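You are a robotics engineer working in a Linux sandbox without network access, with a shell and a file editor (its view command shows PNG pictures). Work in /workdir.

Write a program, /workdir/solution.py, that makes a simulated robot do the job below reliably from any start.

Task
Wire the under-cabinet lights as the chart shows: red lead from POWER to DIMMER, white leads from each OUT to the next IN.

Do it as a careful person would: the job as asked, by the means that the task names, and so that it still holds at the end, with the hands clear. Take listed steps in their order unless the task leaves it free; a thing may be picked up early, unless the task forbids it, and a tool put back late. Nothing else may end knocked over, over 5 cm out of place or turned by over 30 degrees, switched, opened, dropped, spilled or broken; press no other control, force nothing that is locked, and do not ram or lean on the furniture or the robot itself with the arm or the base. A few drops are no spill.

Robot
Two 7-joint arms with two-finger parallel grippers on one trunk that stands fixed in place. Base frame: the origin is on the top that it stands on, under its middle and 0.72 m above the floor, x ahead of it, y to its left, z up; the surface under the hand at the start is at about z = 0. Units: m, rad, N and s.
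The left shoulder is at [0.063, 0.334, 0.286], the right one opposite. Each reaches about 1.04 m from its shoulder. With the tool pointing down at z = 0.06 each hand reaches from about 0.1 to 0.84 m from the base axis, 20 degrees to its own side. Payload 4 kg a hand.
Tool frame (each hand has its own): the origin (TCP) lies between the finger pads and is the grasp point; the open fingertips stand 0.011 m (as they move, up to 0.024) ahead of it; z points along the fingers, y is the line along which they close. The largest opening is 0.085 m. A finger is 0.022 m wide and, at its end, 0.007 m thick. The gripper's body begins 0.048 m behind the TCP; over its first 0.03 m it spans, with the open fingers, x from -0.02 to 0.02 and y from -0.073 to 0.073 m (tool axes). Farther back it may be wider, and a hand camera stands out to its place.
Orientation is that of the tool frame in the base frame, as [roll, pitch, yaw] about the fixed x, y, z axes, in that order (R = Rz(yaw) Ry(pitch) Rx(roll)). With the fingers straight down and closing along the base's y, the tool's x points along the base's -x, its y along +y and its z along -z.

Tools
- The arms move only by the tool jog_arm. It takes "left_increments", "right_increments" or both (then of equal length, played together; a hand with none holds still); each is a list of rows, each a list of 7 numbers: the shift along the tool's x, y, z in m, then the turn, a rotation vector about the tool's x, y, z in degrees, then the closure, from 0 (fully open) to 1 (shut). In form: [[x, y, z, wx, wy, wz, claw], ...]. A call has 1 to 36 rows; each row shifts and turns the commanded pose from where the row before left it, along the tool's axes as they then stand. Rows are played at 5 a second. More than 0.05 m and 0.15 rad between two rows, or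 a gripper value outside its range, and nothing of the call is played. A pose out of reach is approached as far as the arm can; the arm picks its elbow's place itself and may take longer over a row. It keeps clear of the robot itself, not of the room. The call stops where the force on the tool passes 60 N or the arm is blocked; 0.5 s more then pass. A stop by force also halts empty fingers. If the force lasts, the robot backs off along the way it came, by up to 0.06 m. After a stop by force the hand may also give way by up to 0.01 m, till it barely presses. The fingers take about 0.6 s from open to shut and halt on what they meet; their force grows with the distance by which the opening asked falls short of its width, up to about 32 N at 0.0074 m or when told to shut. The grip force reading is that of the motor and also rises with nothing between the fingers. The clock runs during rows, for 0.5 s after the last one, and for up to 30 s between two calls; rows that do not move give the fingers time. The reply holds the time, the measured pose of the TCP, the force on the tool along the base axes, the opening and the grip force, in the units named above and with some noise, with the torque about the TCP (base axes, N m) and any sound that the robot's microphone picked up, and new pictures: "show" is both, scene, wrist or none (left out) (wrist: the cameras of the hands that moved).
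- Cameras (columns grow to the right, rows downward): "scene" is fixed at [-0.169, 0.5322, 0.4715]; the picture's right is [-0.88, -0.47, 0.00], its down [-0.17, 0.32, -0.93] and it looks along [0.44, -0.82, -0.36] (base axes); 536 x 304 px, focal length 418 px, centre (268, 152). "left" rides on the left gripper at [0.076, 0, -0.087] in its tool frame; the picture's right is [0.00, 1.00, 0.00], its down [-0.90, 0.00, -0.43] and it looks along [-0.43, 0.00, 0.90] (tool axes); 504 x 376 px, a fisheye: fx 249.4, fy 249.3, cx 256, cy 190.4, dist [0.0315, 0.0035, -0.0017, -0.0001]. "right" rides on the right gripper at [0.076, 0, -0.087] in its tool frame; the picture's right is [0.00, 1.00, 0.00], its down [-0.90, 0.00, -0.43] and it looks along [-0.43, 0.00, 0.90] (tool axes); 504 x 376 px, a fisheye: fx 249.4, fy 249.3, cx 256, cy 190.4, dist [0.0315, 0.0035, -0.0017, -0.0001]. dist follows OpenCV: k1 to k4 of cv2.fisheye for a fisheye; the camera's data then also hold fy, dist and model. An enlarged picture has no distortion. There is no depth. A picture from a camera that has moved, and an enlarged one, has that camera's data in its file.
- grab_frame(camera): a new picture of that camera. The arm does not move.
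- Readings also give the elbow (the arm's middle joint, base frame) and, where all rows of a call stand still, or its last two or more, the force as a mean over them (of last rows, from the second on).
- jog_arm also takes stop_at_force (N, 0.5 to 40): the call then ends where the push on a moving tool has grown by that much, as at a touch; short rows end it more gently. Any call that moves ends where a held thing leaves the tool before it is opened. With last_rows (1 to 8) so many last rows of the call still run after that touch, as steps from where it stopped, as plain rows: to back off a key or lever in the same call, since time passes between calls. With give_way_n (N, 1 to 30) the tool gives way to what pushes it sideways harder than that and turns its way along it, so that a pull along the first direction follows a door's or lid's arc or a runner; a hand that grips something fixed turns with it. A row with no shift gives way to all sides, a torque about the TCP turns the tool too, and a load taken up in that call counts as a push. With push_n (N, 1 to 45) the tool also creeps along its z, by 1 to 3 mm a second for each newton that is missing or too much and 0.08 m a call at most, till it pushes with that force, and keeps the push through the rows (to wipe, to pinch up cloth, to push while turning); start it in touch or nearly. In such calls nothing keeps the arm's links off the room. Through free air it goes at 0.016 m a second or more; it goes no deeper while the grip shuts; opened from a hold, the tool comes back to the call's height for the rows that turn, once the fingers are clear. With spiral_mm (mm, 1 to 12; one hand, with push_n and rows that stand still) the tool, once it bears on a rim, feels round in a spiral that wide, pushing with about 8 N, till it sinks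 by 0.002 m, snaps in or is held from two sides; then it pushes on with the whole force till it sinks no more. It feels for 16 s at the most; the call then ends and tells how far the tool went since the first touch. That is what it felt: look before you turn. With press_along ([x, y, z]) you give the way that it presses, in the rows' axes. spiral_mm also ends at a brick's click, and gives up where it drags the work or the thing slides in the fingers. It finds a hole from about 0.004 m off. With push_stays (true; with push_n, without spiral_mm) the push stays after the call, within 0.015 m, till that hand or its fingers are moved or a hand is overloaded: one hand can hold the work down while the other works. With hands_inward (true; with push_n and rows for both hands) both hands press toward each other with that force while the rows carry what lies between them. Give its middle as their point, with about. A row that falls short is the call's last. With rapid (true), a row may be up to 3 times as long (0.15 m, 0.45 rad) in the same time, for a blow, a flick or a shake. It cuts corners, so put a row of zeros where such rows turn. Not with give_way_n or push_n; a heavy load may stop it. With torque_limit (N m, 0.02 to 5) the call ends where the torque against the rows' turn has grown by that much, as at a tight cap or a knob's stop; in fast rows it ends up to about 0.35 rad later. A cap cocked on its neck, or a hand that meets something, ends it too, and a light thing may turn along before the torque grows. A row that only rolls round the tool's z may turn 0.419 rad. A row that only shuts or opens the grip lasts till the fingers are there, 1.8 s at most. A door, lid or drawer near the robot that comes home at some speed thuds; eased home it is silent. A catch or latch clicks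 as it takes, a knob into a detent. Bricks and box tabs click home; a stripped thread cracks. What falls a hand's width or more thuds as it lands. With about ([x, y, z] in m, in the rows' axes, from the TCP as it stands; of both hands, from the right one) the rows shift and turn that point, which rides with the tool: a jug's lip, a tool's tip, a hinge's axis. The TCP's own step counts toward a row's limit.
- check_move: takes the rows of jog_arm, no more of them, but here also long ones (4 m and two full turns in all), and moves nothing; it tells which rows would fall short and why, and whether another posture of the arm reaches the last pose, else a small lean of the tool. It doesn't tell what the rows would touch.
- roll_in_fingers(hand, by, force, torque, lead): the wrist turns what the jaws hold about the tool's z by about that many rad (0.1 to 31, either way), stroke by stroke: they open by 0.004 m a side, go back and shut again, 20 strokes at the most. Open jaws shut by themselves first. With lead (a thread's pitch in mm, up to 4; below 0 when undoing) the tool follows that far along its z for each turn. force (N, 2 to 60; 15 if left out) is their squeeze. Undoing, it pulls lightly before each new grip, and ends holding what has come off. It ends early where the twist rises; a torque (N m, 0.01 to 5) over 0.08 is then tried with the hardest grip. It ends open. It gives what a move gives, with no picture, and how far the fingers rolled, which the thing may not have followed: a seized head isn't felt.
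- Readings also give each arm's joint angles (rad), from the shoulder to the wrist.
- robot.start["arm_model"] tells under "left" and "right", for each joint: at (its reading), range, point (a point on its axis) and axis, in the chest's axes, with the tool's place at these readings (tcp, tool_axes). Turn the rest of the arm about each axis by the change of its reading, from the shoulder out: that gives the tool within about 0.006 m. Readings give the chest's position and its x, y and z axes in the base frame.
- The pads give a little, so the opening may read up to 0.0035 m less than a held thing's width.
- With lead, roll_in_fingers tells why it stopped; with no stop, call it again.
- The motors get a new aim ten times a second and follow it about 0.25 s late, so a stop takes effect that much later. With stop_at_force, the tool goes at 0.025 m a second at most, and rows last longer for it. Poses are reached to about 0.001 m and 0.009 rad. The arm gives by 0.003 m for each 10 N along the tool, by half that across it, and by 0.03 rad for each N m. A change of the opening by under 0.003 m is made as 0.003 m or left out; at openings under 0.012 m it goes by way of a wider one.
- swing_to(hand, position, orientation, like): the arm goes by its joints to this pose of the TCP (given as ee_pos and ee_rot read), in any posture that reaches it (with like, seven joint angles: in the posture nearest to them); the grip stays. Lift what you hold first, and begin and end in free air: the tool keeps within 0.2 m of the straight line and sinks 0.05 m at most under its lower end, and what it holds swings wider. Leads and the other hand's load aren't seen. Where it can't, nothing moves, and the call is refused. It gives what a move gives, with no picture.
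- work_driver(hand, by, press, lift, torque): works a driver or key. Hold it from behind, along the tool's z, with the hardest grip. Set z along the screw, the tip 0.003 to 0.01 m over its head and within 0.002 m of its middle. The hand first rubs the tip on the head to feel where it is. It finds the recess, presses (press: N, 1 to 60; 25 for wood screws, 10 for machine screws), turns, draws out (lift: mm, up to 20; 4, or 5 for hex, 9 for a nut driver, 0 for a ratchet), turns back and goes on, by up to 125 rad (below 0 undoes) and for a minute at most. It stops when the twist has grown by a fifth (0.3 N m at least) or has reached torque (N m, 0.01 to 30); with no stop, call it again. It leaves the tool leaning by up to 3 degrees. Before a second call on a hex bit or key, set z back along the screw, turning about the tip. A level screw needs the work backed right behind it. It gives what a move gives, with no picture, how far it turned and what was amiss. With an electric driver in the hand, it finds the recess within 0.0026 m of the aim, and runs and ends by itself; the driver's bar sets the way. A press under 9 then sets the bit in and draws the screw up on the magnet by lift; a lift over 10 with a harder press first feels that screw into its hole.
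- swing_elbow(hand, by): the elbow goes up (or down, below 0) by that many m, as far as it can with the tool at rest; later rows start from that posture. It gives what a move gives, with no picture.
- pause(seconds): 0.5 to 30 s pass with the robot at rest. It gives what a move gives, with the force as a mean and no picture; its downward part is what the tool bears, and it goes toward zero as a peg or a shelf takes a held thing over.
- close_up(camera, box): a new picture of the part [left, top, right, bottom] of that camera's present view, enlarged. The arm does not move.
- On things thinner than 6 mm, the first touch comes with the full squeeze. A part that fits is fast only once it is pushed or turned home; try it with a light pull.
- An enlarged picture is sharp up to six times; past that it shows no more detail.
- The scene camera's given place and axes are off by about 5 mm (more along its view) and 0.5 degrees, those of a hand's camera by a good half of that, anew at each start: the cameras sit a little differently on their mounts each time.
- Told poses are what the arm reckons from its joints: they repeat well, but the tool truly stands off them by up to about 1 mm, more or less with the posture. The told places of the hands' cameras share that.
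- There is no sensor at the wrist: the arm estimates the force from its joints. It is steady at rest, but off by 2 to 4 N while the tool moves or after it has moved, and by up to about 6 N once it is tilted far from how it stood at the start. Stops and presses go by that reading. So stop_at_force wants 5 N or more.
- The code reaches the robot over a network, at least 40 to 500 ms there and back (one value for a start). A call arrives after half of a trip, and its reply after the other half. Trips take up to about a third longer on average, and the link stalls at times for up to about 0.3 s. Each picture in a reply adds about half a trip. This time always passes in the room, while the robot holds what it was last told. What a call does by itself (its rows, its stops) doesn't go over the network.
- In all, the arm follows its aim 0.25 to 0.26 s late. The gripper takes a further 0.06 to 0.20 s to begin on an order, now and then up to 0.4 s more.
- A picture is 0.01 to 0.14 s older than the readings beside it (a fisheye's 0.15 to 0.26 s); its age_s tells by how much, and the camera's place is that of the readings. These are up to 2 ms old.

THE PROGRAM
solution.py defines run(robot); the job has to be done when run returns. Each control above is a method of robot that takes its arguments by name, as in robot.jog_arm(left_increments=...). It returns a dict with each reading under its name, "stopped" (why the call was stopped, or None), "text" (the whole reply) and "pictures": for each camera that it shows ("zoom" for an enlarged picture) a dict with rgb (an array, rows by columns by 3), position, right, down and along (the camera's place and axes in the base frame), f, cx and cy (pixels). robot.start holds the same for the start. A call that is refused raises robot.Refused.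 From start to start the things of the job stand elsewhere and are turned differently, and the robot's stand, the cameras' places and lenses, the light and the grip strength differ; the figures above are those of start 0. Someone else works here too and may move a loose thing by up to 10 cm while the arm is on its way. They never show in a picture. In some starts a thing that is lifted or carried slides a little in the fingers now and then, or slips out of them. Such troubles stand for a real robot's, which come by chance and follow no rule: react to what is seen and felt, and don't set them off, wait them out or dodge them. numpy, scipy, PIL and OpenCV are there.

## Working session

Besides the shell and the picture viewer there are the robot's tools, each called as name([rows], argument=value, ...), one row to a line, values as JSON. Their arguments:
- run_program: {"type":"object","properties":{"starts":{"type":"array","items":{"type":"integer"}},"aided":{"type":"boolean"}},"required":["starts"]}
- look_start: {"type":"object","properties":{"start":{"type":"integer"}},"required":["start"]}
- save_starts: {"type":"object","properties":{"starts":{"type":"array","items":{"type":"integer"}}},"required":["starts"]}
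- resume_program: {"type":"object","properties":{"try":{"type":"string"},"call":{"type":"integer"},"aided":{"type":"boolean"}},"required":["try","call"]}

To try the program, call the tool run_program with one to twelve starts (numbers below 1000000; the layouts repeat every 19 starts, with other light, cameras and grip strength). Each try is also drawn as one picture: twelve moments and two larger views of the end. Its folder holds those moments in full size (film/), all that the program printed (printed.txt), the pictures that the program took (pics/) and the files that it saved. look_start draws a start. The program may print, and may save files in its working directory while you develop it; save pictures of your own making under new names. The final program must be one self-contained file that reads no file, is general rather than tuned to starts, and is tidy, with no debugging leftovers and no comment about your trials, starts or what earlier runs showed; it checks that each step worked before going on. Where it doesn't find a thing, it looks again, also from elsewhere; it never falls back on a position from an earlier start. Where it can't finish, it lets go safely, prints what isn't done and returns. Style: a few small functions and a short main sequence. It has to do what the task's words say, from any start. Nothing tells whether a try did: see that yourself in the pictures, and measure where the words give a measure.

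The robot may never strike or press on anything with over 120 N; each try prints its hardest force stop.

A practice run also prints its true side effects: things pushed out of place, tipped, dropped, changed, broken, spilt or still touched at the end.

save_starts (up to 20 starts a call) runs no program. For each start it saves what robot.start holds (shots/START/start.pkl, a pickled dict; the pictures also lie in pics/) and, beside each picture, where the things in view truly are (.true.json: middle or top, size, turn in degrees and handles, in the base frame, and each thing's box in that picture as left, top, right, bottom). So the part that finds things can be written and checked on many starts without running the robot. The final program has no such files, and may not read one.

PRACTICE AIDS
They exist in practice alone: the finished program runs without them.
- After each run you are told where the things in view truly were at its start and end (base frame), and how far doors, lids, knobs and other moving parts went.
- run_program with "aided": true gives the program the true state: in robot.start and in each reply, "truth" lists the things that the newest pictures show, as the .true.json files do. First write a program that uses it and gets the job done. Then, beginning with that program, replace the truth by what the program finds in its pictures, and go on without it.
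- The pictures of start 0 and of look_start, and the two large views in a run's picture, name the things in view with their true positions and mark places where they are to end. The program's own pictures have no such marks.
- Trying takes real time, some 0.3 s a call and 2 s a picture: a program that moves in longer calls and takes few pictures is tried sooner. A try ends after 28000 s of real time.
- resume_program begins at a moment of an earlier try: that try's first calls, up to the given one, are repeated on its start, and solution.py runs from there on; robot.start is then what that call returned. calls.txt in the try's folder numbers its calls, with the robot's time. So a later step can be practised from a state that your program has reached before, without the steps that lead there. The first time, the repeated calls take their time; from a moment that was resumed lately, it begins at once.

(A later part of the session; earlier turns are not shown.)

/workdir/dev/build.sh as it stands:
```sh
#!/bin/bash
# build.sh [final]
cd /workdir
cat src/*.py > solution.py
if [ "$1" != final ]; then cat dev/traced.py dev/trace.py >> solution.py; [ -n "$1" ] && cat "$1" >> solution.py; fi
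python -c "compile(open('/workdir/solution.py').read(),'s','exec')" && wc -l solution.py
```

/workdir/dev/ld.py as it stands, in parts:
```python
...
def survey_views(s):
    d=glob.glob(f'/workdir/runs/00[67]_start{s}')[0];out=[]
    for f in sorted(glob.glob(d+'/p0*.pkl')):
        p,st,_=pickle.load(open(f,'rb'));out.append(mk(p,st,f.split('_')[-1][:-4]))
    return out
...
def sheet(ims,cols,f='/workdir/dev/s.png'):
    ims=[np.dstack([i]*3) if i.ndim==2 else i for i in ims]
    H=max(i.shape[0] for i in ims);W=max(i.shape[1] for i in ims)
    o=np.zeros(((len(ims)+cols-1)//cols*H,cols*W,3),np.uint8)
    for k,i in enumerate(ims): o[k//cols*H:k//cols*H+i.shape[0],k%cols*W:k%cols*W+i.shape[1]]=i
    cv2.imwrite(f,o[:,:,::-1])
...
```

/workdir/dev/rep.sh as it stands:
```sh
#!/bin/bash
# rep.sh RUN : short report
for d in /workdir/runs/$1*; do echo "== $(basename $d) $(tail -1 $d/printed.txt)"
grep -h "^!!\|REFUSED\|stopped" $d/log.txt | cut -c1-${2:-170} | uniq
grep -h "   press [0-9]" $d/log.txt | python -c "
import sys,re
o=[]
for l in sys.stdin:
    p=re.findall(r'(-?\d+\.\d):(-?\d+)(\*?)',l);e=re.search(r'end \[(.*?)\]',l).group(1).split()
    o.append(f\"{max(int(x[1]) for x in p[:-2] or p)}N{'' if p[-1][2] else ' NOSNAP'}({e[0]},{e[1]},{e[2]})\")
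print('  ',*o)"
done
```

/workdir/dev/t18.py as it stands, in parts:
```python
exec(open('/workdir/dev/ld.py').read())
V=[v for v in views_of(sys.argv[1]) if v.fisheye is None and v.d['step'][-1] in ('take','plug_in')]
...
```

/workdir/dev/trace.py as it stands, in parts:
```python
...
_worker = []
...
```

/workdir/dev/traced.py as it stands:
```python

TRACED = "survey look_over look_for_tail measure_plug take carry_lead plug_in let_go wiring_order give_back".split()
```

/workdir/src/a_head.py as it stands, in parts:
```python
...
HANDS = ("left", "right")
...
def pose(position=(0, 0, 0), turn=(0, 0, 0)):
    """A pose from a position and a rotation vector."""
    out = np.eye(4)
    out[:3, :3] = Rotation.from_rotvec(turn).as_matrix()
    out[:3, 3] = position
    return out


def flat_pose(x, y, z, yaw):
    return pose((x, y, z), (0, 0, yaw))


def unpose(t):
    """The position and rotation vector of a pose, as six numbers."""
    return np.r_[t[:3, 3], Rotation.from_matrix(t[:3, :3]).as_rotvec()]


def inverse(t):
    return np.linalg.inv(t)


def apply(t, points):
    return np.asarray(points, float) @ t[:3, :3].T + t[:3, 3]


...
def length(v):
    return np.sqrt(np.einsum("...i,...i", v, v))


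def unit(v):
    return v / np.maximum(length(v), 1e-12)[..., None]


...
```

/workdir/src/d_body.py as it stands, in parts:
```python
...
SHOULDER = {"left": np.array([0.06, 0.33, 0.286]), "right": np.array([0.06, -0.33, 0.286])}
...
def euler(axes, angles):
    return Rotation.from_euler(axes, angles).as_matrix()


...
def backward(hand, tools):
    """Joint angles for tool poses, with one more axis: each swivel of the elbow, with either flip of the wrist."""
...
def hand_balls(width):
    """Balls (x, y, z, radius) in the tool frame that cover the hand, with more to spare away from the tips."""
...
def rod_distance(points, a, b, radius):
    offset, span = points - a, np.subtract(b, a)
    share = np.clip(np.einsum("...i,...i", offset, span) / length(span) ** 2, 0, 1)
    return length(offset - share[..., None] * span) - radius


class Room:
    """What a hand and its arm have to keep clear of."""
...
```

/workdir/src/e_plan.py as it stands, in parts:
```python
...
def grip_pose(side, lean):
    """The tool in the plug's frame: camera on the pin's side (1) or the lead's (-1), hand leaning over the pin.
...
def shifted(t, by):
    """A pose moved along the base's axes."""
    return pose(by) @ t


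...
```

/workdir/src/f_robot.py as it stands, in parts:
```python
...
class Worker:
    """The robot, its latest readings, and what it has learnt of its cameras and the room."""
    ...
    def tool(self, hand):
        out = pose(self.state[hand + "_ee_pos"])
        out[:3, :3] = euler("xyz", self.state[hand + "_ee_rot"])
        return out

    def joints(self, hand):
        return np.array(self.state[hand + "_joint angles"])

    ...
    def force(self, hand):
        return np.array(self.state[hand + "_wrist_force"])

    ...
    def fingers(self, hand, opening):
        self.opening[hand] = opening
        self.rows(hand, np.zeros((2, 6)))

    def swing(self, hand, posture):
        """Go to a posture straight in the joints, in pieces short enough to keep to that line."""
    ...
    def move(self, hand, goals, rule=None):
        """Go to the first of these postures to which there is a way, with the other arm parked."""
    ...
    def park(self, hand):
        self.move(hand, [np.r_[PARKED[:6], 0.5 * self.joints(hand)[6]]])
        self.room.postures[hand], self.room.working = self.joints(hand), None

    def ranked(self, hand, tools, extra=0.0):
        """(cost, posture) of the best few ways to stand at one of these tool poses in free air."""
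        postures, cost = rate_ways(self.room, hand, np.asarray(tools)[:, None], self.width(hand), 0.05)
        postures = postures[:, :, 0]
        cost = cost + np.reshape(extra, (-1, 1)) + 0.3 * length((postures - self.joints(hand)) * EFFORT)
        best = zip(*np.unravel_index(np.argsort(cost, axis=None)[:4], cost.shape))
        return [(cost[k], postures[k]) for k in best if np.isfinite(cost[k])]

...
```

```bash
cd /workdir && dev/rep.sh 020
```

```text
== 020_start0 END t 637.3 calls 347 plugged 3
!! plug_in the plug did not snap in
   19N(-0.6,0.1,-1.) 17N(-0.5,0.4,-0.7) 1N NOSNAP(4.1,-12.4,26.9) 3N NOSNAP(3.2,-12.3,29.1) 19N(-1.2,0.3,-0.8)
== 020_start10 END t 466.7 calls 279 plugged 8
   10N(-0.4,-0.4,-0.7) 10N(-0.6,-0.6,-0.8) 16N(-1.3,-0.5,-0.9) 15N(-0.8,-0.4,-1.) 18N(-0.7,-0.3,-1.1) 17N(-0.5,-0.3,-0.8) 9N(-0.9,-0.7,-0.5) 14N(-1.,-0.5,-0.9)
== 020_start2 END t 546.8 calls 319 plugged 5
!! look_for_tail the loose end of the lead in POWER OUT is not to be seen
!! plug_in the plug did not snap in
!! measure_plug what lies there is not a plug lying flat
!! take what lies there is not a plug lying flat
!! measure_plug what lies there is not a plug lying flat
!! take what lies there is not a plug lying flat
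   12N(-1.5,0.4,-0.2) 21N(-0.6,-0.,-1.1) 12N(-0.9,0.2,-0.6) 20N(-0.6,0.1,-0.8) 31N(-0.1,0.6,-0.5) 1N NOSNAP(5.2,0.2,27.2) -1N NOSNAP(5.6,0.,24.8)
== 020_start3 END t 481.1 calls 287 plugged 8
   13N(-0.3,-0.7,-0.8) 20N(-0.3,-0.4,-0.9) 11N(-0.,-0.2,-1.3) 18N(-0.4,-0.,-1.3) 10N(-0.5,-0.6,-0.6) 14N(-1.2,-0.3,-0.8) 20N(-0.2,-0.7,-0.9) 12N(-0.8,-0.7,-0.6)
== 020_start4 END t 254.8 calls 124 plugged 1
!! plug_in the plug did not snap in
   10N(-1.,-1.1,-1.) 13N NOSNAP(-8.4,-0.6,2.5) 26N NOSNAP(-8.3,-0.8,2.7)
== 020_start7 END t 533.8 calls 296 plugged 8
   17N NOSNAP(-7.1,-0.3,-1.5) 23N(-1.2,-0.4,-1.3) 11N(-0.9,-0.2,-0.8) 11N(-1.2,-0.3,-1.) 10N(-0.7,-0.4,-0.8) 21N(-0.6,-0.,-1.) 17N(-0.9,0.1,-0.5) 19N(-0.3,0.1,-1.) 15N(-0.7,0.3,-0.9)
== 020_start8 END t 444.1 calls 301 plugged 8
!! look_for_tail the loose end of the lead in DIMMER IN is not to be seen
149 t235 jog l 6 {'stop_at_force': 10} [0.2488, 0.1404, 0.0604] [0.89, 0.5, -0.01, 2.25, 0.18, 0.58, 0.32] [0.2, 2.5, 3.6] 0.0127 stopped in row 5 (left hand): the force 
150 t236 jog l 3 {'stop_at_force': 10} [0.249, 0.1401, 0.0601] [0.89, 0.51, -0.01, 2.25, 0.18, 0.58, 0.32] [1.1, 2.4, 1.9] 0.0127 stopped in row 2 (left hand): the force 
151 t237 jog l 3 {'stop_at_force': 10} [0.2494, 0.1394, 0.0598] [0.89, 0.51, -0.01, 2.25, 0.19, 0.58, 0.32] [0.5, 2.7, 2.3] 0.0127 stopped in row 2 (left hand): the force
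!! plug_in something is in the way before the socket
   23N(-1.3,-0.1,-1.2) 12N(-1.,-0.5,-1.) 23N(-0.9,-0.5,-0.6) 11N(-1.5,-0.2,-1.) 13N(-0.7,-0.3,-0.9) 11N(-0.9,-0.2,-0.9) 19N(-0.6,-0.3,-1.1) 19N(-1.7,-0.3,-0.9)
== 020_start9 END t 605.7 calls 301 plugged 8
   9N(0.2,-0.7,-0.5) 13N(-0.6,-0.9,-0.5) 12N(-0.6,-0.9,-0.8) 20N(-0.8,-0.6,-0.5) 23N(-0.2,0.3,-1.) 14N(0.,0.2,-0.7) 8N(-0.5,-0.1,-1.) 14N(-0.4,-0.3,-0.7)
```

```bash
cd /workdir && f(){ grep -v "grab_frame\|close_up\|   fit\|measure_plug" runs/$1/log.txt | grep -B$3 -A$4 -m1 "$2" | cut -c1-${5:-330}; echo; }; f 020_start0 "press [0-9].*-12.4" 9 0; f 020_start2 "press [0-9].*27.2" 8 0; f 020_start4 "press [0-9].*-8.4" 7 5; grep -h ">> take" runs/020_start0/log.txt runs/020_start2/log.txt
```

```text
122 t209 swing r [0.0162, -0.168, 0.2783] [1.22, 0.13, -0.0, 2.07, -0.32, 1.56, -1.11] dq 0.03 [-1.4, 1.7, 1.1] 0.0128 
123 t210 swing r [0.0831, -0.2308, 0.2035] [0.92, 0.23, -0.0, 2.27, -0.14, 1.31, -0.83] dq 0.01 [-2.8, 2.7, 1.0] 0.0128 
124 t212 swing r [0.1572, -0.3, 0.1045] [0.57, 0.53, -0.0, 2.36, 0.11, 0.94, -0.66] dq 0.01 [-2.1, 1.9, 1.1] 0.0128 
<< carry_lead None cpu 0.1
>> plug_in [2.9 right 2 IN side1 lean32 roll-24 plug(u0.4550 v0.2200 z0.0066 h8)]
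127 t214 jog r 2 {} [0.1393, -0.3013, 0.0775] [0.6, 0.61, -0.0, 2.42, 0.1, 0.79, -0.69] [2.3, 2.3, 3.0] 0.0128 
128 t216 jog r 7 {'stop_at_force': 10} [0.1386, -0.3014, 0.0757] [0.6, 0.61, -0.0, 2.43, 0.1, 0.78, -0.69] [1.5, 2.9, 2.5] 0.0128 
129 t216 jog r 2 {} [0.1385, -0.3015, 0.0757] [0.6, 0.61, -0.0, 2.43, 0.1, 0.78, -0.69] [1.3, 2.8, 2.5] 0.0128 
   press from [ -6.8 -12.   27.4  -0.3  -9.3   1.7]
   press 132 1.2:1 4.3:2 4.1:2 end [  4.1 -12.4  26.9   5.6  -3.1   1.9] [-1.5  0.9  1.1]

243 t419 swing r [0.1538, -0.4508, 0.0936] [-0.98, 0.6, 0.01, 2.2, -0.05, 1.0, -0.03] dq 0.01 [0.4, -2.5, -0.5] 0.0132 
244 t421 swing r [0.169, -0.3964, 0.1] [-0.51, 0.56, 0.01, 2.28, 0.02, 0.97, 0.0] dq 0.01 [2.2, -2.4, -0.4] 0.0132 
245 t423 swing r [0.1625, -0.3542, 0.1064] [-0.03, 0.52, -0.0, 2.35, 0.09, 0.94, 0.04] dq 0.01 [1.4, -1.5, -1.2] 0.0132 
>> plug_in [1.5 right 2 IN side1 lean38 roll0 plug(u0.3920 v-0.0660 z0.0064 h-15)]
248 t426 jog r 2 {} [0.1422, -0.3568, 0.0763] [-0.04, 0.6, 0.0, 2.43, 0.11, 0.77, 0.04] [2.2, -1.3, 1.7] 0.0132 
249 t427 jog r 7 {'stop_at_force': 10} [0.1417, -0.3565, 0.0735] [-0.04, 0.61, 0.0, 2.44, 0.11, 0.76, 0.03] [2.4, -1.1, 1.6] 0.0132 
250 t428 jog r 2 {} [0.1416, -0.3565, 0.0736] [-0.04, 0.61, 0.0, 2.44, 0.11, 0.76, 0.03] [2.5, -1.0, 1.8] 0.0132 
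   press from [-9.7 -0.1 27.6  2.4 -2.   1.5]
   press 254 -1.3:0 2.1:1 5.2:1 5.2:1 end [ 5.2  0.2 27.2  2.4 -2.   1.5] [-0.6  0.2  0.2]

<< take [-0.0017  0.      0.018  -3.14    0.0009 -0.    ] cpu 0.1
95 t183 swing l [0.1208, 0.0353, 0.1043] [1.37, 0.34, 0.0, 2.27, 0.0, 0.54, -2.03] dq 0.04 [-0.3, 0.3, -1.0] 0.0133 
>> plug_in [0.9 left DIMMER IN side1 lean0 roll0 plug(u0.0770 v-0.1510 z0.0065 h-15)]
98 t185 jog l 2 {} [0.1031, 0.0215, 0.0721] [1.45, 0.44, 0.04, 2.27, -0.04, 0.44, -2.06] [1.4, -0.2, -0.4] 0.0127 
99 t187 jog l 6 {'stop_at_force': 10} [0.1031, 0.0218, 0.0436] [1.45, 0.52, 0.03, 2.29, -0.04, 0.33, -2.04] [0.1, -0.1, -0.7] 0.0127 
100 t188 jog l 1 {} [0.1031, 0.0216, 0.0438] [1.45, 0.52, 0.03, 2.29, -0.04, 0.33, -2.04] [0.1, -0.2, -0.7] 0.0127 
   press from [-10.9  -0.2  -0.2   0.   -0.   -1.9]
   press 103 -8.4:13 -8.3:17 -8.4:-1 end [-8.4 -0.6  2.5 -5.2 -5.   3.1] [ 1.  -2.1  2.9]
104 t209 jog l 3 {'push_n': 9, 'spiral_mm': 5} [0.1075, 0.0232, 0.048] [1.22, 0.52, -0.13, 2.28, -0.09, 0.36, -1.9] [-7.2, -6.5, -3.7] 0.0127 the left tool went since the first touch: [0.002, 0.0003, 0.0017]
105 t210 jog l 1 {} [0.1055, 0.0228, 0.0468] [1.42, 0.51, 0.01, 2.29, -0.03, 0.34, -2.05] [-6.2, -5.0, -3.5] 0.0127 
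   press from [-8.3 -0.7  2.8  0.   4.  -3.9]
   press 107 -8.2:26 -8.3:9 end [-8.3 -0.8  2.7 -3.2  2.   2.1] [-8.5  1.  -2.4]
!! plug_in the plug did not snap in

>> take [1.3 right DIMMER IN side1 lean0 roll0 plug(u0.4930 v0.1520 z0.0066 h0)] red
>> take [0.8 right POWER OUT side1 lean0 roll0 plug(u0.0330 v-0.2560 z0.0066 h-60)] red
>> take [2.9 right 2 IN side1 lean32 roll-24 plug(u0.4550 v0.2200 z0.0066 h8)] white
>> take [3.1 right 2 IN side1 lean32 roll-24 plug(u0.1930 v0.2250 z0.0066 h180)] white
>> take [2.9 right 1 OUT side1 lean12 roll-24 plug(u-0.1430 v0.2370 z0.0066 h172)] white
>> take [1.8 left 2 IN side1 lean24 roll0 plug(u0.1169 v-0.2695 z0.0066 h-113)] white
>> take [1.4 left 2 IN side1 lean24 roll0 plug(u0.1220 v-0.2770 z0.0066 h-105)] white
>> take [1.4 left 2 IN side1 lean24 roll0 plug(u0.1250 v-0.2750 z0.0066 h-105)] white
>> take [1.4 left 2 IN side1 lean24 roll0 plug(u0.1270 v-0.2780 z0.0066 h-105)] white
>> take [1.8 right POWER OUT side1 lean0 roll0 plug(u0.4370 v0.1280 z0.0064 h-8)] red
>> take [1.1 left DIMMER IN side1 lean0 roll0 plug(u0.0353 v-0.1966 z0.0064 h-23)] red
>> take [1.6 left 1 IN side1 lean0 roll-12 plug(u0.0750 v0.1740 z0.0064 h-7)] white
>> take [1.3 left DIMMER OUT side-1 lean0 roll0 plug(u0.0590 v-0.2700 z0.0064 h-112)] white
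>> take [3.6 right 1 OUT side1 lean32 roll-12 plug(u-0.1640 v0.1370 z0.0064 h172)] white
>> take [1.5 right 2 IN side1 lean38 roll0 plug(u0.3920 v-0.0660 z0.0064 h-15)] white
>> take [1.4 right 2 IN side1 lean38 roll0 plug(u0.3830 v-0.0680 z0.0064 h8)] white
>> take [1.4 right 2 IN side1 lean38 roll0 plug(u0.3960 v-0.0680 z0.0064 h15)] white
>> take [1.4 right 2 IN side1 lean38 roll0 plug(u0.3890 v-0.0680 z0.0064 h15)] white
```

```bash
cd /workdir && cat > dev/t19.py <<'E'
# in-hand change between take and plug_in zooms: profile shift
exec(open('/workdir/dev/ld.py').read())
ims=[]
for d in sorted(glob.glob('/workdir/runs/'+sys.argv[1]+'*')):
    fs=sorted(glob.glob(d+'/v*.pkl'),key=lambda f:int(os.path.basename(f)[1:-4]));last=None
    for f in fs:
        D=pickle.load(open(f,'rb'))
        if D['p'].get('model')=='fisheye' or not D['step']: continue
        if D['step'][-1]=='take': last=D
        elif D['step'][-1]=='plug_in':
            im=np.hstack([cv2.resize(x['p']['rgb'][:,150:354],(60,150),interpolation=cv2.INTER_AREA) for x in (last,D)])
            cv2.putText(im,d.split('start')[1]+':'+os.path.basename(f)[1:-4],(2,148),0,0.4,(255,255,0),1);ims.append(im)
sheet(ims,12)
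E
python dev/t19.py 020
```

```text
(no output)
```

View /workdir/dev/s.png

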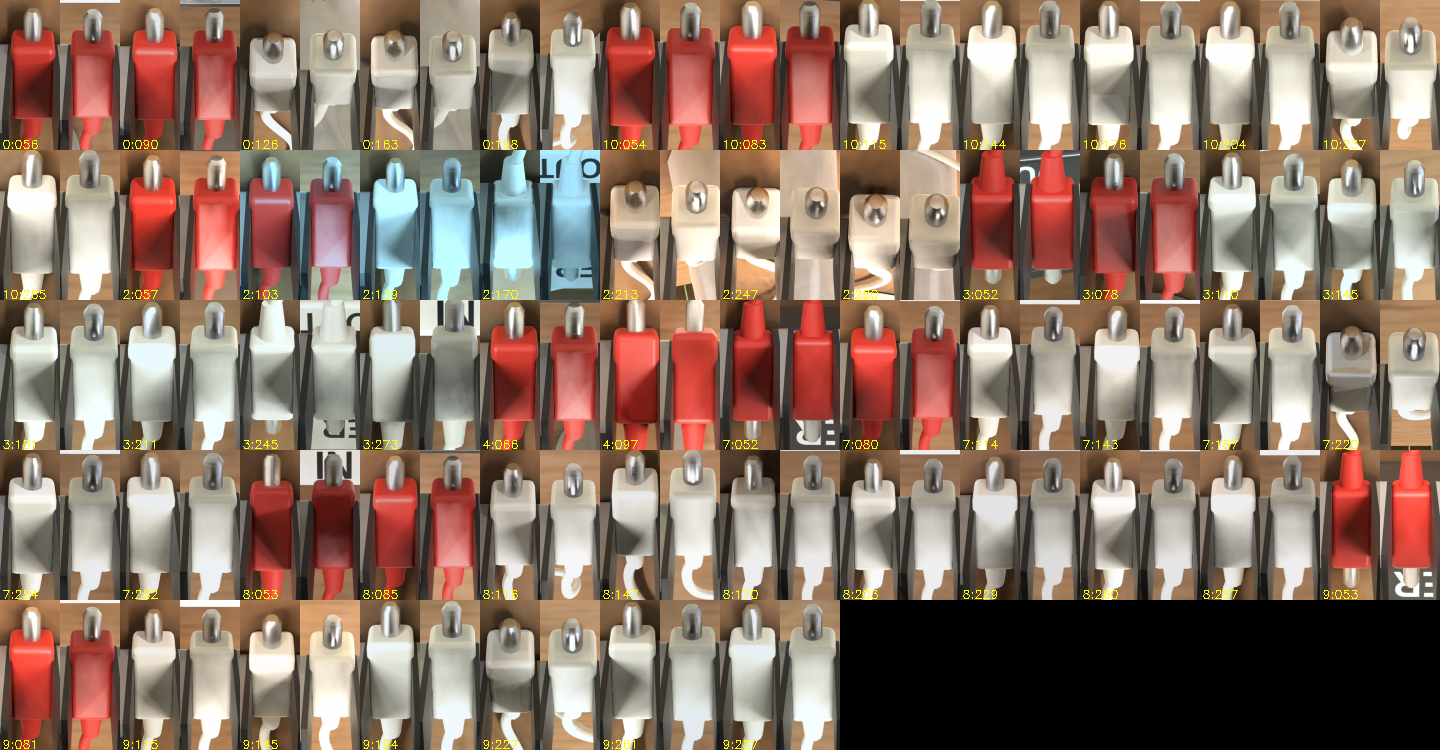

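```bash
cd /workdir && cat > dev/x2.py <<'E'

def run(robot):
    w = Worker.__new__(Worker); w.robot=robot; w.state=robot.start; w.opening={"right":0,"left":0.085}; w.heard=""; w.room=None; w.mount={"right":np.eye(4)}
    h="right"; T0=w.tool(h)
    for d in [(0,0,-0.028),(0.005,0,-0.028),(0.011,0,-0.028),(0.02,0,-0.028),(0.03,0,-0.028)]:
        r=robot.check_move(right_increments=[[*(T0[:3,:3].T@d).tolist(),0,0,0,1]])
        print(d,r["text"][:420])
    print(r.keys())
E
dev/build.sh dev/x2.py; grep -A25 "plug_in \[1.8 left 2 IN\|>> take \[1.8 left 2 IN" runs/020_start0/log.txt | cut -c1-200 | tail -14
```

```text
1312 solution.py
<< take [ 0.0015  0.      0.0204  3.0705 -0.0065 -0.6529] cpu 0.2
>> give_back [1.8 left 2 IN side1 lean24 roll0 plug(u0.1169 v-0.2695 z0.0066 h-113)]
244 t432 swing l [-0.1431, -0.2101, 0.0884] [2.4, 0.99, 0.54, 1.18, -0.04, 1.15, 1.36] dq 0.08 [16.2, -2.6, -3.4] 0.0128 
245 t435 jog l 12 {'stop_at_force': 10} [-0.1402, -0.2166, 0.0359] [2.35, 1.03, 0.46, 1.24, 0.01, 1.01, 1.33] [3.3, -0.6, 0.0] 0.0128 
>> let_go left
246 t437 jog l 2 {} [-0.1412, -0.2173, 0.036] [2.35, 1.03, 0.46, 1.24, 0.01, 1.01, 1.33] [1.9, -0.5, -0.8] 0.0221 
247 t438 jog l 4 {} [-0.1678, -0.209, 0.1009] [2.39, 0.95, 0.47, 1.17, 0.02, 1.16, 1.33] [2.6, 0.1, -0.8] 0.0221 
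<< let_go None cpu 0.0
<< give_back None cpu 0.0
>> look_for_tail white 1 OUT 1
248 t441 swing l [-0.1691, -0.0527, 0.1202] [2.4, 0.81, 0.26, 1.39, 0.07, 1.33, 1.24] dq 0.05 [-0.2, -0.9, -1.0] 0.0221 
249 t443 swing l [-0.1295, 0.0638, 0.2154] [2.4, 0.5, 0.05, 1.65, 0.17, 1.48, 1.48] dq 0.02 [0.1, -0.5, -2.3] 0.0221 
250 t445 swing l [-0.1187, 0.166, 0.2637] [2.28, -0.01, -0.11, 2.03, -0.0, 1.24, 1.69] dq 0.02 [0.2, -1.4, 0.2] 0.0221 
251 t448 swing l [-0.0599, 0.1825, 0.2477] [1.89, -0.14, -0.11, 2.21, -0.17, 1.19, 2.39] dq 0.01 [-2.2, -1.0, -0.6] 0.0221 
```

resume_program(try="020_start2", call=248)

```text
start 2: the program ran to its end; ended at 426 s after 5 calls; force stops 0; side effects: undercab white1 lead b is still touched; undercab white1 lead is still touched; picture: runs/021_start2/film.png
truly, at the start (base frame, m): red lead middle [0.3, -0.405, 0.003]; red plug middle [0.299, -0.273, 0.007], turned -30.0 degrees; red plug middle [0.302, -0.536, 0.007], turned -14.0 degrees; white lead middle [0.264, -0.07, 0.003]; white plug middle [0.264, 0.062, 0.007], turned -22.0 degrees; white plug middle [0.264, -0.202, 0.007], turned -39.0 degrees; white lead middle [0.325, -0.038, 0.003]; white plug middle [0.33, 0.094, 0.007], turned -24.0 degrees; white plug middle [0.32, -0.17, 0.007], turned -41.0 degrees; white lead middle [0.347, -0.442, 0.003]; white plug middle [0.351, -0.31, 0.007], turned -23.0 degrees; white plug middle [0.344, -0.573, 0.007], turned -40.0 degrees; wiring chart middle [0.508, -0.227, 0.133], turned -83.0 degrees
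truly, at the end (base frame, m): red lead middle [0.053, -0.06, 0.013]; red plug middle [0.125, -0.086, 0.025], turned -172.0 degrees; red plug middle [0.118, 0.0, 0.025], turned 23.0 degrees; white lead middle [0.101, -0.349, 0.029]; white plug middle [0.14, -0.275, 0.025], turned -87.0 degrees; white plug middle [0.14, -0.356, 0.056], turned -3.0 degrees; white lead middle [0.064, -0.196, 0.014]; white plug middle [0.13, -0.14, 0.026], turned -176.0 degrees; white plug middle [0.136, -0.221, 0.025], turned 91.0 degrees; white lead middle [0.347, -0.442, 0.003]; white plug middle [0.351, -0.31, 0.007], turned -23.0 degrees; white plug middle [0.344, -0.573, 0.007], turned -40.0 degrees; wiring chart middle [0.508, -0.227, 0.133], turned -83.0 degrees
(0, 0, -0.028) every row is in reach
(0.005, 0, -0.028) every row is in reach
(0.011, 0, -0.028) every row is in reach
(0.02, 0, -0.028) every row is in reach
(0.03, 0, -0.028) every row is in reach
dict_keys(['stopped', 'text', 'every row is in reach', 'pictures'])
```

```bash
cd /workdir && cat > dev/x2.py <<'E'

def run(robot):
    w = Worker.__new__(Worker); w.robot=robot; w.state=robot.start; w.opening={"right":0,"left":0.085}; w.heard=""; w.room=None; w.mount={"right":np.eye(4)}
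    h="right"; T0=w.tool(h)
    G=shifted(T0,(0,0,-0.028))
    print(backward(h,G)[0])
    r=robot.jog_arm(right_increments=[[*(T0[:3,:3].T@(0,0,-0.004)).tolist(),0,0,0,1]]*7)
    print([l for l in r["text"].split("\n") if not l.startswith("left") and not l.startswith("chest")])
    w.state=r
    try:
        w.swing(h,backward(h,G)[0])
    except Setback as e: print(e)
    print(w.tool(h)[:3,3],w.joints(h),w.force(h))
E
dev/build.sh dev/x2.py
```

```text
1317 solution.py
```

resume_program(try="020_start2", call=248)

```text
start 2: the program ran to its end; ended at 429 s after 2 calls; force stops 0; side effects: undercab white1 lead b is still touched; undercab white1 lead is still touched; picture: runs/022_start2/film.png
truly, at the start (base frame, m): red lead middle [0.3, -0.405, 0.003]; red plug middle [0.299, -0.273, 0.007], turned -30.0 degrees; red plug middle [0.302, -0.536, 0.007], turned -14.0 degrees; white lead middle [0.264, -0.07, 0.003]; white plug middle [0.264, 0.062, 0.007], turned -22.0 degrees; white plug middle [0.264, -0.202, 0.007], turned -39.0 degrees; white lead middle [0.325, -0.038, 0.003]; white plug middle [0.33, 0.094, 0.007], turned -24.0 degrees; white plug middle [0.32, -0.17, 0.007], turned -41.0 degrees; white lead middle [0.347, -0.442, 0.003]; white plug middle [0.351, -0.31, 0.007], turned -23.0 degrees; white plug middle [0.344, -0.573, 0.007], turned -40.0 degrees; wiring chart middle [0.508, -0.227, 0.133], turned -83.0 degrees
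truly, at the end (base frame, m): red lead middle [0.053, -0.06, 0.013]; red plug middle [0.125, -0.086, 0.025], turned -172.0 degrees; red plug middle [0.118, 0.0, 0.025], turned 23.0 degrees; white lead middle [0.1, -0.349, 0.017]; white plug middle [0.14, -0.275, 0.025], turned -87.0 degrees; white plug middle [0.138, -0.356, 0.03], turned -174.0 degrees; white lead middle [0.064, -0.196, 0.014]; white plug middle [0.13, -0.14, 0.026], turned -176.0 degrees; white plug middle [0.136, -0.221, 0.025], turned 91.0 degrees; white lead middle [0.347, -0.442, 0.003]; white plug middle [0.351, -0.31, 0.007], turned -23.0 degrees; white plug middle [0.344, -0.573, 0.007], turned -40.0 degrees; wiring chart middle [0.508, -0.227, 0.133], turned -83.0 degrees
[-0.0425  0.7044 -0.      2.4414  0.1232  0.6558  0.0102]
['t: 427.6', 'right_ee_pos: [0.1397, -0.3564, 0.0477]', 'right_ee_rot: [-3.133, 0.668, 0.092]', 'right_wrist_force: [-1.7, -0.1, 1.7]', 'right_torque: [-0.04, 0.11, 0.22]', 'right_width: 0.0129', 'right_gripper_force: 26.3', 'right_joint angles: [-0.037, 0.709, 0.012, 2.442, 0.117, 0.658, 0.021]', 'right_elbow: [0.334, -0.346, 0.6052]', "right joints allow a turn about the tool's z of: [1.047, 0.0]"]
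[ 0.1397 -0.3564  0.0477] [-0.037  0.709  0.012  2.442  0.117  0.658  0.021] [-1.6  0.   1.8]
```

```bash
cd /workdir && cat > dev/x2.py <<'E'

def run(robot):
    w = Worker.__new__(Worker); w.robot=robot; w.state=robot.start; w.opening={"right":0,"left":0.085}; w.heard=""; w.room=None; w.mount={"right":np.eye(4)}
    h="right"; T0=w.tool(h)
    def go(d,n,**k):
        r=robot.jog_arm(right_increments=[[*(T0[:3,:3].T@d).tolist(),0,0,0,1]]*n,**k)
        print(d,n,r["right_ee_pos"],r["right_joint angles"],[l for l in r["text"].split("\n") if not l.startswith(("left","chest","right_","t:"))])
    for d in (0.003,0.006,0.012,0.02):
        print(d,robot.check_move(right_increments=[[*(T0[:3,:3].T@(-d,0,0)).tolist(),0,0,0,1]])["text"][:300])
    go((0,0,-0.004),2,stop_at_force=10)
    go((-0.002,0,0),1)
    go((-0.002,0,0),1)
    go((-0.002,0,0),1)
    go((0,0,-0.004),2)
    go((-0.002,0,0),1)
    go((0,0,-0.004),2)
E
dev/build.sh dev/x2.py; python -c "
import pickle;d=pickle.load(open('/workdir/shots/0/start.pkl','rb'));print([j['range'] for j in d['arm_model']['right']['joints']] if 'joints' in d['arm_model']['right'] else d['arm_model']['right'])" | cut -c1-600
```

```text
1320 solution.py
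{'at': [-0.09564, 0.29339, 0.59132, 1.55334, -0.16598, 1.34495, -2.43788], 'range': [[-3.05433, 3.05433], [-2.19911, 2.19911], [-3.05433, 3.05433], [0.03491, 2.53073], [-3.05433, 3.05433], [-2.04204, 2.04204], [-3.05433, 3.05433]], 'point': [[0.06, -0.33, -0.1283], [0.0595, -0.3354, 0.0], [0.1194, -0.3475, 0.2014], [0.1839, -0.3484, 0.4018], [0.3426, -0.475, 0.3542], [0.4214, -0.5417, 0.3306], [0.4216, -0.5416, 0.1631]], 'axis': [[0.0, 0.0, 1.0], [0.0954, 0.9954, 0.0], [-0.2879, 0.0276, -0.9573], [0.6104, 0.7755, -0.1612], [-0.7428, 0.6311, 0.2233], [0.6475, 0.7621, -0.0001], [-0.0003, 0.0005,
```

resume_program(try="020_start2", call=248)

```text
start 2: the program ran to its end; ended at 433 s after 11 calls; force stops 0; side effects: undercab white1 lead b is still touched; undercab white1 lead is still touched; picture: runs/023_start2/film.png
truly, at the start (base frame, m): red lead middle [0.3, -0.405, 0.003]; red plug middle [0.299, -0.273, 0.007], turned -30.0 degrees; red plug middle [0.302, -0.536, 0.007], turned -14.0 degrees; white lead middle [0.264, -0.07, 0.003]; white plug middle [0.264, 0.062, 0.007], turned -22.0 degrees; white plug middle [0.264, -0.202, 0.007], turned -39.0 degrees; white lead middle [0.325, -0.038, 0.003]; white plug middle [0.33, 0.094, 0.007], turned -24.0 degrees; white plug middle [0.32, -0.17, 0.007], turned -41.0 degrees; white lead middle [0.347, -0.442, 0.003]; white plug middle [0.351, -0.31, 0.007], turned -23.0 degrees; white plug middle [0.344, -0.573, 0.007], turned -40.0 degrees; wiring chart middle [0.508, -0.227, 0.133], turned -83.0 degrees
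truly, at the end (base frame, m): red lead middle [0.053, -0.06, 0.013]; red plug middle [0.125, -0.086, 0.025], turned -172.0 degrees; red plug middle [0.118, 0.0, 0.025], turned 23.0 degrees; white lead middle [0.1, -0.349, 0.019]; white plug middle [0.14, -0.274, 0.025], turned -86.0 degrees; white plug middle [0.14, -0.356, 0.037], turned -174.0 degrees; white lead middle [0.064, -0.196, 0.014]; white plug middle [0.13, -0.14, 0.026], turned -176.0 degrees; white plug middle [0.136, -0.221, 0.025], turned 91.0 degrees; white lead middle [0.347, -0.442, 0.003]; white plug middle [0.351, -0.31, 0.007], turned -23.0 degrees; white plug middle [0.344, -0.573, 0.007], turned -40.0 degrees; wiring chart middle [0.508, -0.227, 0.133], turned -83.0 degrees
0.003 right hand would fall short: row 1 (row 1: the arm would meet the robot's body; short by 0.003 m and 0.0 rad; no clear posture reaches the last pose from here; it does with the tool turned by [-0.419, -0.035, 0.332] rad about the base axes)
0.006 right hand would fall short: row 1 (row 1: the arm would meet the robot's body; short by 0.006 m and 0.0 rad; no clear posture reaches the last pose from here)
0.012 right hand would fall short: row 1 (row 1: the arm would meet the robot's body; short by 0.012 m and 0.0 rad; no clear posture reaches the last pose from here)
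0.02 right hand would fall short: row 1 (row 1: the arm would meet the robot's body; short by 0.02 m and 0.0 rad; no clear posture reaches the last pose from here)
(0, 0, -0.004) 2 [0.1416, -0.3565, 0.0677] [-0.04, 0.632, 0.007, 2.436, 0.112, 0.737, 0.03] ["right joints allow a turn about the tool's z of: [1.047, 0.0]"]
(-0.002, 0, 0) 1 [0.1419, -0.3567, 0.0679] [-0.042, 0.632, 0.007, 2.433, 0.112, 0.738, 0.03] ["right joints allow a turn about the tool's z of: [1.047, 0.0]"]
(-0.002, 0, 0) 1 [0.142, -0.3567, 0.0679] [-0.042, 0.632, 0.007, 2.433, 0.112, 0.738, 0.03] ["right joints allow a turn about the tool's z of: [1.047, 0.0]"]
(-0.002, 0, 0) 1 [0.142, -0.3567, 0.0679] [-0.042, 0.632, 0.007, 2.433, 0.112, 0.738, 0.03] ["right joints allow a turn about the tool's z of: [1.047, 0.0]"]
(0, 0, -0.004) 2 [0.1417, -0.3564, 0.0604] [-0.04, 0.66, 0.009, 2.436, 0.113, 0.709, 0.026] ["right joints allow a turn about the tool's z of: [1.047, 0.0]"]
(-0.002, 0, 0) 1 [0.1417, -0.3564, 0.0604] [-0.04, 0.66, 0.009, 2.436, 0.113, 0.709, 0.026] ["right joints allow a turn about the tool's z of: [1.047, 0.0]"]
(0, 0, -0.004) 2 [0.1411, -0.3567, 0.0544] [-0.037, 0.681, 0.01, 2.442, 0.115, 0.681, 0.021] ["right joints allow a turn about the tool's z of: [1.047, 0.0]"]
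```

```bash
cd /workdir
cat > dev/x3.py <<'E'

def run(robot):
    import re
    w = Worker(robot); _worker[:] = [w]
    w.room = Room(flat_pose(0.408,-0.104,0,-0.047), {h: w.joints(h) for h in HANDS})
    w.park("left"); w.park("right")
    rng = np.random.default_rng(1); out = []
    for h, spots in (("right", [("col", (0.06,-0.33))]), ("left", [("col", (0.06,-0.33))])):
        base = flat_pose(0.2,-0.33,0.12,0) @ grip_pose(1,0.3)
        w.move(h, [w.ranked(h, [base])[0][1]])
        w.fingers(h, 0.013)
        T = w.tool(h); claw = 1-0.013/0.085
        for k in range(170):
            lean = np.radians(rng.choice([0,12,18,24,32,38])); roll = np.radians(rng.choice([0,12,-12,24,-24,36,-36,45,-45]))
            side = 1 if k % 8 else -1
            if side < 0: lean = abs(lean)
            yaw = rng.uniform(-0.15,0.2); off = rng.uniform(-0.075,0.075)
            plug = flat_pose(0.06,-0.33,0.026,yaw) @ pose((0.16,off,0),(roll,0,0))
            A = plug @ grip_pose(side, lean); B = plug @ pose((-0.16,0,0)) @ grip_pose(side, lean)
            M = shifted(A,(0.03,0,0.05))
            rows = [unpose(inverse(a)@b) for a,b in ((T,M),(M,A),(A,B))]
            r = robot.check_move(**{h+"_increments": [[*map(float,x[:3]),*map(float,np.degrees(x[3:])),claw] for x in rows]})
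            out.append((h,side,lean,roll,yaw,off,A,B,r["text"]))
        w.park(h)
    _pickle.dump(out, open("probe.pkl","wb"))
    print(len(out), out[3][-1][:200])
E
dev/build.sh dev/x3.py
```

```text
1330 solution.py
```

run_program(starts=[12])

```text
start 12: the program ran to its end; ended at 104 s after 356 calls; force stops 0; side effects: none; picture: runs/024_start12/film.png
truly, at the start (base frame, m): red lead middle [0.754, 0.005, 0.003]; red plug middle [0.622, 0.017, 0.007], turned 54.0 degrees; red plug middle [0.885, -0.006, 0.007], turned 70.0 degrees; white lead middle [0.29, 0.045, 0.005]; white plug middle [0.163, 0.06, 0.007], turned -26.0 degrees; white plug middle [0.418, 0.019, 0.007], turned 0.0 degrees; white lead middle [0.318, 0.043, 0.003]; white plug middle [0.191, 0.005, 0.007], turned -156.0 degrees; white plug middle [0.448, 0.07, 0.007], turned -156.0 degrees; white lead middle [0.71, 0.112, 0.003]; white plug middle [0.58, 0.134, 0.007], turned 59.0 degrees; white plug middle [0.84, 0.091, 0.007], turned 42.0 degrees; wiring chart middle [0.68, 0.28, 0.133], turned 4.0 degrees
truly, at the end (base frame, m): red lead middle [0.754, 0.005, 0.003]; red plug middle [0.622, 0.017, 0.007], turned 54.0 degrees; red plug middle [0.885, -0.006, 0.007], turned 70.0 degrees; white lead middle [0.29, 0.045, 0.005]; white plug middle [0.163, 0.06, 0.007], turned -26.0 degrees; white plug middle [0.418, 0.019, 0.007], turned 0.0 degrees; white lead middle [0.318, 0.043, 0.003]; white plug middle [0.191, 0.005, 0.007], turned -156.0 degrees; white plug middle [0.448, 0.07, 0.007], turned -156.0 degrees; white lead middle [0.71, 0.112, 0.003]; white plug middle [0.58, 0.134, 0.007], turned 59.0 degrees; white plug middle [0.84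, 0.091, 0.007], turned 42.0 degrees
340 right hand would fall short: row 1, 2, 3 (row 1: joint 4 at its end (1 is at the shoulder); short by 0.022 m and 0.105 rad; no clear posture reaches the last pose from here)
```

```bash
cd /workdir && cat > dev/t20.py <<'E'
exec(open('/workdir/dev/ld.py').read())
import re,collections
P=pickle.load(open('/workdir/runs/024_start12/probe.pkl','rb'))
C=collections.Counter();rows=[]
for h,side,lean,roll,yaw,off,A,B,t in P:
    m=re.search(r"\(row (\d): (.*?); short by ([\d.]+) m and ([\d.]+)",t)
    C[h,m and m.group(1),m and m.group(2)]+=1
    if m and m.group(1)=='3' and 'meet' in m.group(2):
        d=float(m.group(3));T=B.copy();T[:3,3]+=unit(A[:3,3]-B[:3,3])*d
        b=hand_balls(0.013);p=apply(T,b[:,:3]);top=SHOULDER['right']
        g=np.minimum(rod_distance(p,top*(1,1,0),top,0.046),rod_distance(p,top,top+(0,0,0.01),0.068))-b[:,3]
        k=g.argmin();rows.append((h[0],side,round(np.degrees(lean)),round(np.degrees(roll)),round(off*1000),round(g[k]*1000,1),(b[k]*1000).round().astype(int).tolist(),round(p[k,2],3),T))
for k,v in C.items(): print(k,v)
pickle.dump(rows,open('/workdir/dev/limits.pkl','wb'))
G=collections.defaultdict(list)
for r in rows: G[tuple(r[6])].append(r[5])
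for k,v in G.items(): print(k,len(v),np.percentile(v,[0,25,50,75,100]))
E
python dev/t20.py
```

```text
('right', '3', 'joint 4 at its end (1 is at the shoulder)') 53
('right', '3', "the arm would meet the robot's body") 83
('right', '1', 'joint 4 at its end (1 is at the shoulder)') 9
('right', '2', 'joint 4 at its end (1 is at the shoulder)') 17
('right', '1', 'joint 4, 7 at its end (1 is at the shoulder)') 1
('right', '3', 'joint 4, 7 at its end (1 is at the shoulder)') 4
('right', None, None) 3
('left', '1', 'joint 4 at its end (1 is at the shoulder)') 73
('left', '3', "the arm would meet the robot's body") 84
('left', '1', 'the arm is stretched') 5
('left', None, None) 3
('left', '1', 'joint 7 at its end (1 is at the shoulder)') 4
('left', '1', 'joint 4, 6 at its end (1 is at the shoulder)') 1
(-8, -10, 20, 4) 40 [ 7.9   10.45  12.5   14.025 15.3  ]
(-8, 10, 20, 4) 58 [ 7.4   10.35  11.95  13.325 15.   ]
(8, -10, 20, 4) 6 [12.2   13.125 13.25  13.375 14.1  ]
(0, 51, -67, 24) 9 [-0.8  4.7  7.   8.5 11.7]
(8, 10, 20, 4) 4 [ 7.5   8.4  10.45 12.95 15.2 ]
(-40, 0, -98, 28) 36 [-1.2   4.4   6.    7.95 12.2 ]
(85, 0, -98, 30) 6 [-6.3   -5.725 -3.9   -1.025  0.3  ]
(0, -51, -67, 24) 4 [ 7.6   9.25 10.1  10.95 12.6 ]
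(0, 0, -250, 56) 4 [-14.1   -12.45  -11.55  -10.925 -10.1  ]
```

```bash
cd /workdir && cat > dev/t21.py <<'E'
exec(open('/workdir/dev/ld.py').read())
import matplotlib; matplotlib.use('Agg'); import matplotlib.pyplot as plt
E
python dev/t21.py 2>&1 | tail -1; cat > dev/t21.py <<'E'
exec(open('/workdir/dev/ld.py').read())
rows=pickle.load(open('/workdir/dev/limits.pkl','rb'))
T=pose((0.142,-0.3567,0.0679));T[:3,:3]=euler('xyz',[-3.133, 0.668, 0.092])
b=hand_balls(0.013);p=apply(T,b[:,:3]);top=SHOULDER['right'];g=rod_distance(p,top*(1,1,0),top,0.046)-b[:,3];print(g.min(),b[g.argmin()],p[g.argmin()])
out=[]
for r in rows:
    if r[6][3]==4:
        q=apply(r[-1],np.array(r[6][:3])/1000)-top
        out.append((round(np.degrees(np.arctan2(q[1],q[0]))),r[0],r[2],r[3],r[7],r[5]))
for o in sorted(out)[::2]: print(*o,end=' | ')
E
python dev/t21.py
```

```text
ModuleNotFoundError: No module named 'matplotlib'
0.015505650687392448 [-0.0078 -0.01    0.0205  0.0035] [ 0.1224 -0.3483  0.0567]
-77 r 24 45 0.037 12.2 | -73 r 18 36 0.031 13.4 | -69 r 18 45 0.036 13.0 | -61 r 12 36 0.033 13.4 | -45 r 38 -36 0.027 10.3 | -42 r 38 -45 0.025 11.6 | -34 r 38 36 0.039 15.3 | -28 r 32 -45 0.024 9.2 | -23 r 0 45 0.032 14.0 | -21 l 24 -45 0.023 8.9 | -18 r 32 -45 0.024 8.7 | -16 r 38 12 0.037 14.9 | -14 r 38 -45 0.025 9.9 | -12 l 32 -45 0.024 8.5 | -12 r 24 24 0.035 13.7 | -11 l 38 -45 0.025 7.9 | -8 l 32 -24 0.037 15.0 | -7 r 32 12 0.031 11.2 | -6 r 32 12 0.031 11.0 | -6 r 32 24 0.037 15.0 | -5 r 18 36 0.035 14.7 | -2 r 12 45 0.02 11.6 | -1 r 32 -45 0.024 12.9 | 0 l 18 -24 0.033 14.0 | 3 l 18 -36 0.035 14.0 | 4 r 18 45 0.021 8.3 | 7 l 32 -12 0.031 11.1 | 8 l 24 -36 0.024 12.7 | 10 l 12 -36 0.033 12.7 | 10 l 38 -24 0.038 14.0 | 11 l 38 -12 0.037 14.6 | 12 l 32 -45 0.038 13.7 | 13 r 24 -36 0.036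 13.5 | 16 l 18 -24 0.033 12.9 | 18 r 24 45 0.023 9.6 | 19 r 38 45 0.025 8.6 | 20 r 38 0 0.035 13.9 | 23 l 18 -12 0.032 12.1 | 27 r 12 -45 0.034 11.9 | 29 r 32 45 0.024 9.2 | 30 r 38 45 0.025 8.7 | 32 r 24 -24 0.035 12.7 | 37 l 32 0 0.033 12.7 | 39 l 32 -45 0.038 12.0 | 40 l 24 -36 0.036 12.7 | 41 l 32 -36 0.038 12.1 | 43 r 0 -45 0.032 10.1 | 47 l 24 -12 0.033 11.8 | 48 r 38 -36 0.039 10.9 | 51 r 18 -45 0.036 10.2 | 59 r 38 -24 0.038 10.0 | 64 l 32 -24 0.037 10.3 | 70 l 24 -36 0.036 8.9 | 78 l 24 -45 0.032 7.5 | 
```

```bash
cd /workdir && cat > dev/t22.py <<'E'
exec(open('/workdir/dev/ld.py').read())
rows=pickle.load(open('/workdir/dev/limits.pkl','rb'))
F=[r for r in rows if r[6][3]==4];Ts=np.array([r[-1] for r in F])
def f1(x):
    c=np.array([0.06+x[0],-0.33+x[1],x[2]]);P=np.array([[sx*x[4],sy*x[5],x[6]] for sx in(1,-1) for sy in (1,-1)])
    W=P@Ts[:,:3,:3].swapaxes(1,2)+Ts[:,None,:3,3]
    return length(W-c).min(1)-x[3]
def f2(x):
    P=np.array([[sx*x[4],sy*x[5],x[6]] for sx in(1,-1) for sy in (1,-1)])
    W=P@Ts[:,:3,:3].swapaxes(1,2)+Ts[:,None,:3,3]
    return rod_distance(W,np.array([0.06+x[0],-0.33+x[1],x[2]]),(0.06+x[0],-0.33+x[1],0.3),0).min(1)-x[3]
for f in (f1,f2):
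  for z0 in (0.04,0.07):
    s=least_squares(f,[0,0,z0,0.07,0.005,0.01,0.015],loss='soft_l1',f_scale=0.001);print((s.x*1000).round(1),(1000*np.percentile(f(s.x),[0,10,50,90,100])).round(1))
for r in sorted([r for r in rows if r[6][3]!=4],key=lambda r:(r[6],r[3])): print(*r[:6],r[7],end=' | ')
E
python dev/t22.py
```

```text
[ 5.8 -2.1 52.2 60.4  7.3 12.3 18.6] [-1.4 -0.9 -0.   1.   2.3]
[ 5.8 -2.1 52.2 60.4  7.3 12.3 18.6] [-1.4 -0.9 -0.   1.   2.3]
[ 5.8 -2.1 52.2 60.4  7.3 12.3 18.6] [-1.4 -0.9 -0.   1.   2.3]
[ 5.8 -2.1 52.2 60.4  7.3 12.3 18.6] [-1.4 -0.9 -0.   1.   2.3]
l 1 18 -45 -51 7.7 0.115 | l 1 12 -45 -62 4.5 0.114 | l 1 0 -45 -71 -1.2 0.108 | l 1 0 -45 -67 -0.4 0.108 | l 1 0 -45 -15 6.8 0.108 | r 1 38 -36 -63 12.1 0.125 | r 1 32 -36 -55 9.0 0.127 | r 1 32 -36 -62 4.8 0.127 | l 1 12 -36 -45 6.3 0.127 | l 1 0 -36 -52 -0.2 0.12 | l 1 24 -24 -44 4.1 0.142 | l 1 12 -24 12 9.4 0.14 | l 1 12 -24 -64 2.5 0.14 | l 1 24 -24 -24 8.4 0.142 | l 1 32 -24 -58 5.2 0.14 | l 1 18 -12 6 6.6 0.149 | l 1 24 -12 -20 5.0 0.15 | l 1 24 -12 -46 6.3 0.15 | l 1 0 -12 36 5.7 0.14 | l 1 24 -12 4 12.2 0.15 | l 1 12 -12 -37 2.1 0.148 | l 1 18 -12 10 7.4 0.149 | l 1 24 0 50 7.8 0.153 | l 1 12 0 55 4.1 0.15 | l 1 24 0 38 8.8 0.153 | l 1 24 0 -24 9.2 0.153 | l 1 12 0 34 4.9 0.15 | l 1 18 0 -44 9.4 0.152 | l 1 18 12 48 5.0 0.149 | l 1 24 12 71 5.3 0.15 | l 1 12 12 62 4.1 0.148 | l 1 12 12 23 1.3 0.148 | l 1 24 12 48 4.8 0.15 | r 1 24 45 62 6.5 0.116 | r 1 12 45 25 10.6 0.114 | r 1 32 45 61 6.8 0.114 | l -1 32 -12 70 7.6 0.112 | r 1 38 12 -75 12.6 0.108 | r 1 0 36 -45 10.4 0.125 | r 1 0 45 -12 9.8 0.122 | l 1 0 0 53 -14.1 0.294 | l 1 0 0 46 -11.2 0.294 | l 1 0 12 41 -10.1 0.289 | l 1 0 12 51 -11.9 0.289 | l 1 0 -36 67 8.3 0.125 | l 1 12 -24 56 7.0 0.125 | l 1 0 -24 75 -0.8 0.125 | l 1 24 -24 65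 8.5 0.122 | r 1 38 -12 70 10.7 0.108 | l 1 38 -12 69 11.7 0.108 | l 1 12 -12 75 3.9 0.12 | l 1 18 -12 61 6.1 0.119 | l 1 0 -12 65 4.7 0.12 | r -1 18 -45 -35 -2.6 0.125 | l -1 0 -36 -34 -5.2 0.12 | r -1 38 -24 -31 -0.5 0.163 | l -1 24 -24 -37 -5.9 0.158 | r -1 38 12 39 -6.3 0.172 | r -1 24 45 49 0.3 0.128 | 
```

```bash
cd /workdir && ls runs/020_start3/film | tr '\n' ' '; python - <<'E'
import cv2,glob,numpy as np
ims=[]
for r in ('020_start3','020_start0','020_start4','020_start2'):
    f=sorted(glob.glob(f'/workdir/runs/{r}/film/*.png'))[-1];im=cv2.imread(f);print(f,im.shape);ims.append(cv2.resize(im,(720,408),interpolation=cv2.INTER_CUBIC))
cv2.imwrite('/workdir/dev/s.png',np.vstack([np.hstack(ims[:2]),np.hstack(ims[2:])]))
E
```

```text
00_0s.png 01_22s.png 02_53s.png 03_80s.png 04_103s.png 05_135s.png 06_172s.png 07_218s.png 08_275s.png 09_326s.png 10_406s.png 11_481s.png /workdir/runs/020_start3/film/11_481s.png (400, 640, 3)
/workdir/runs/020_start0/film/11_637s.png (400, 640, 3)
/workdir/runs/020_start4/film/11_255s.png (400, 640, 3)
/workdir/runs/020_start2/film/11_547s.png (400, 640, 3)
```

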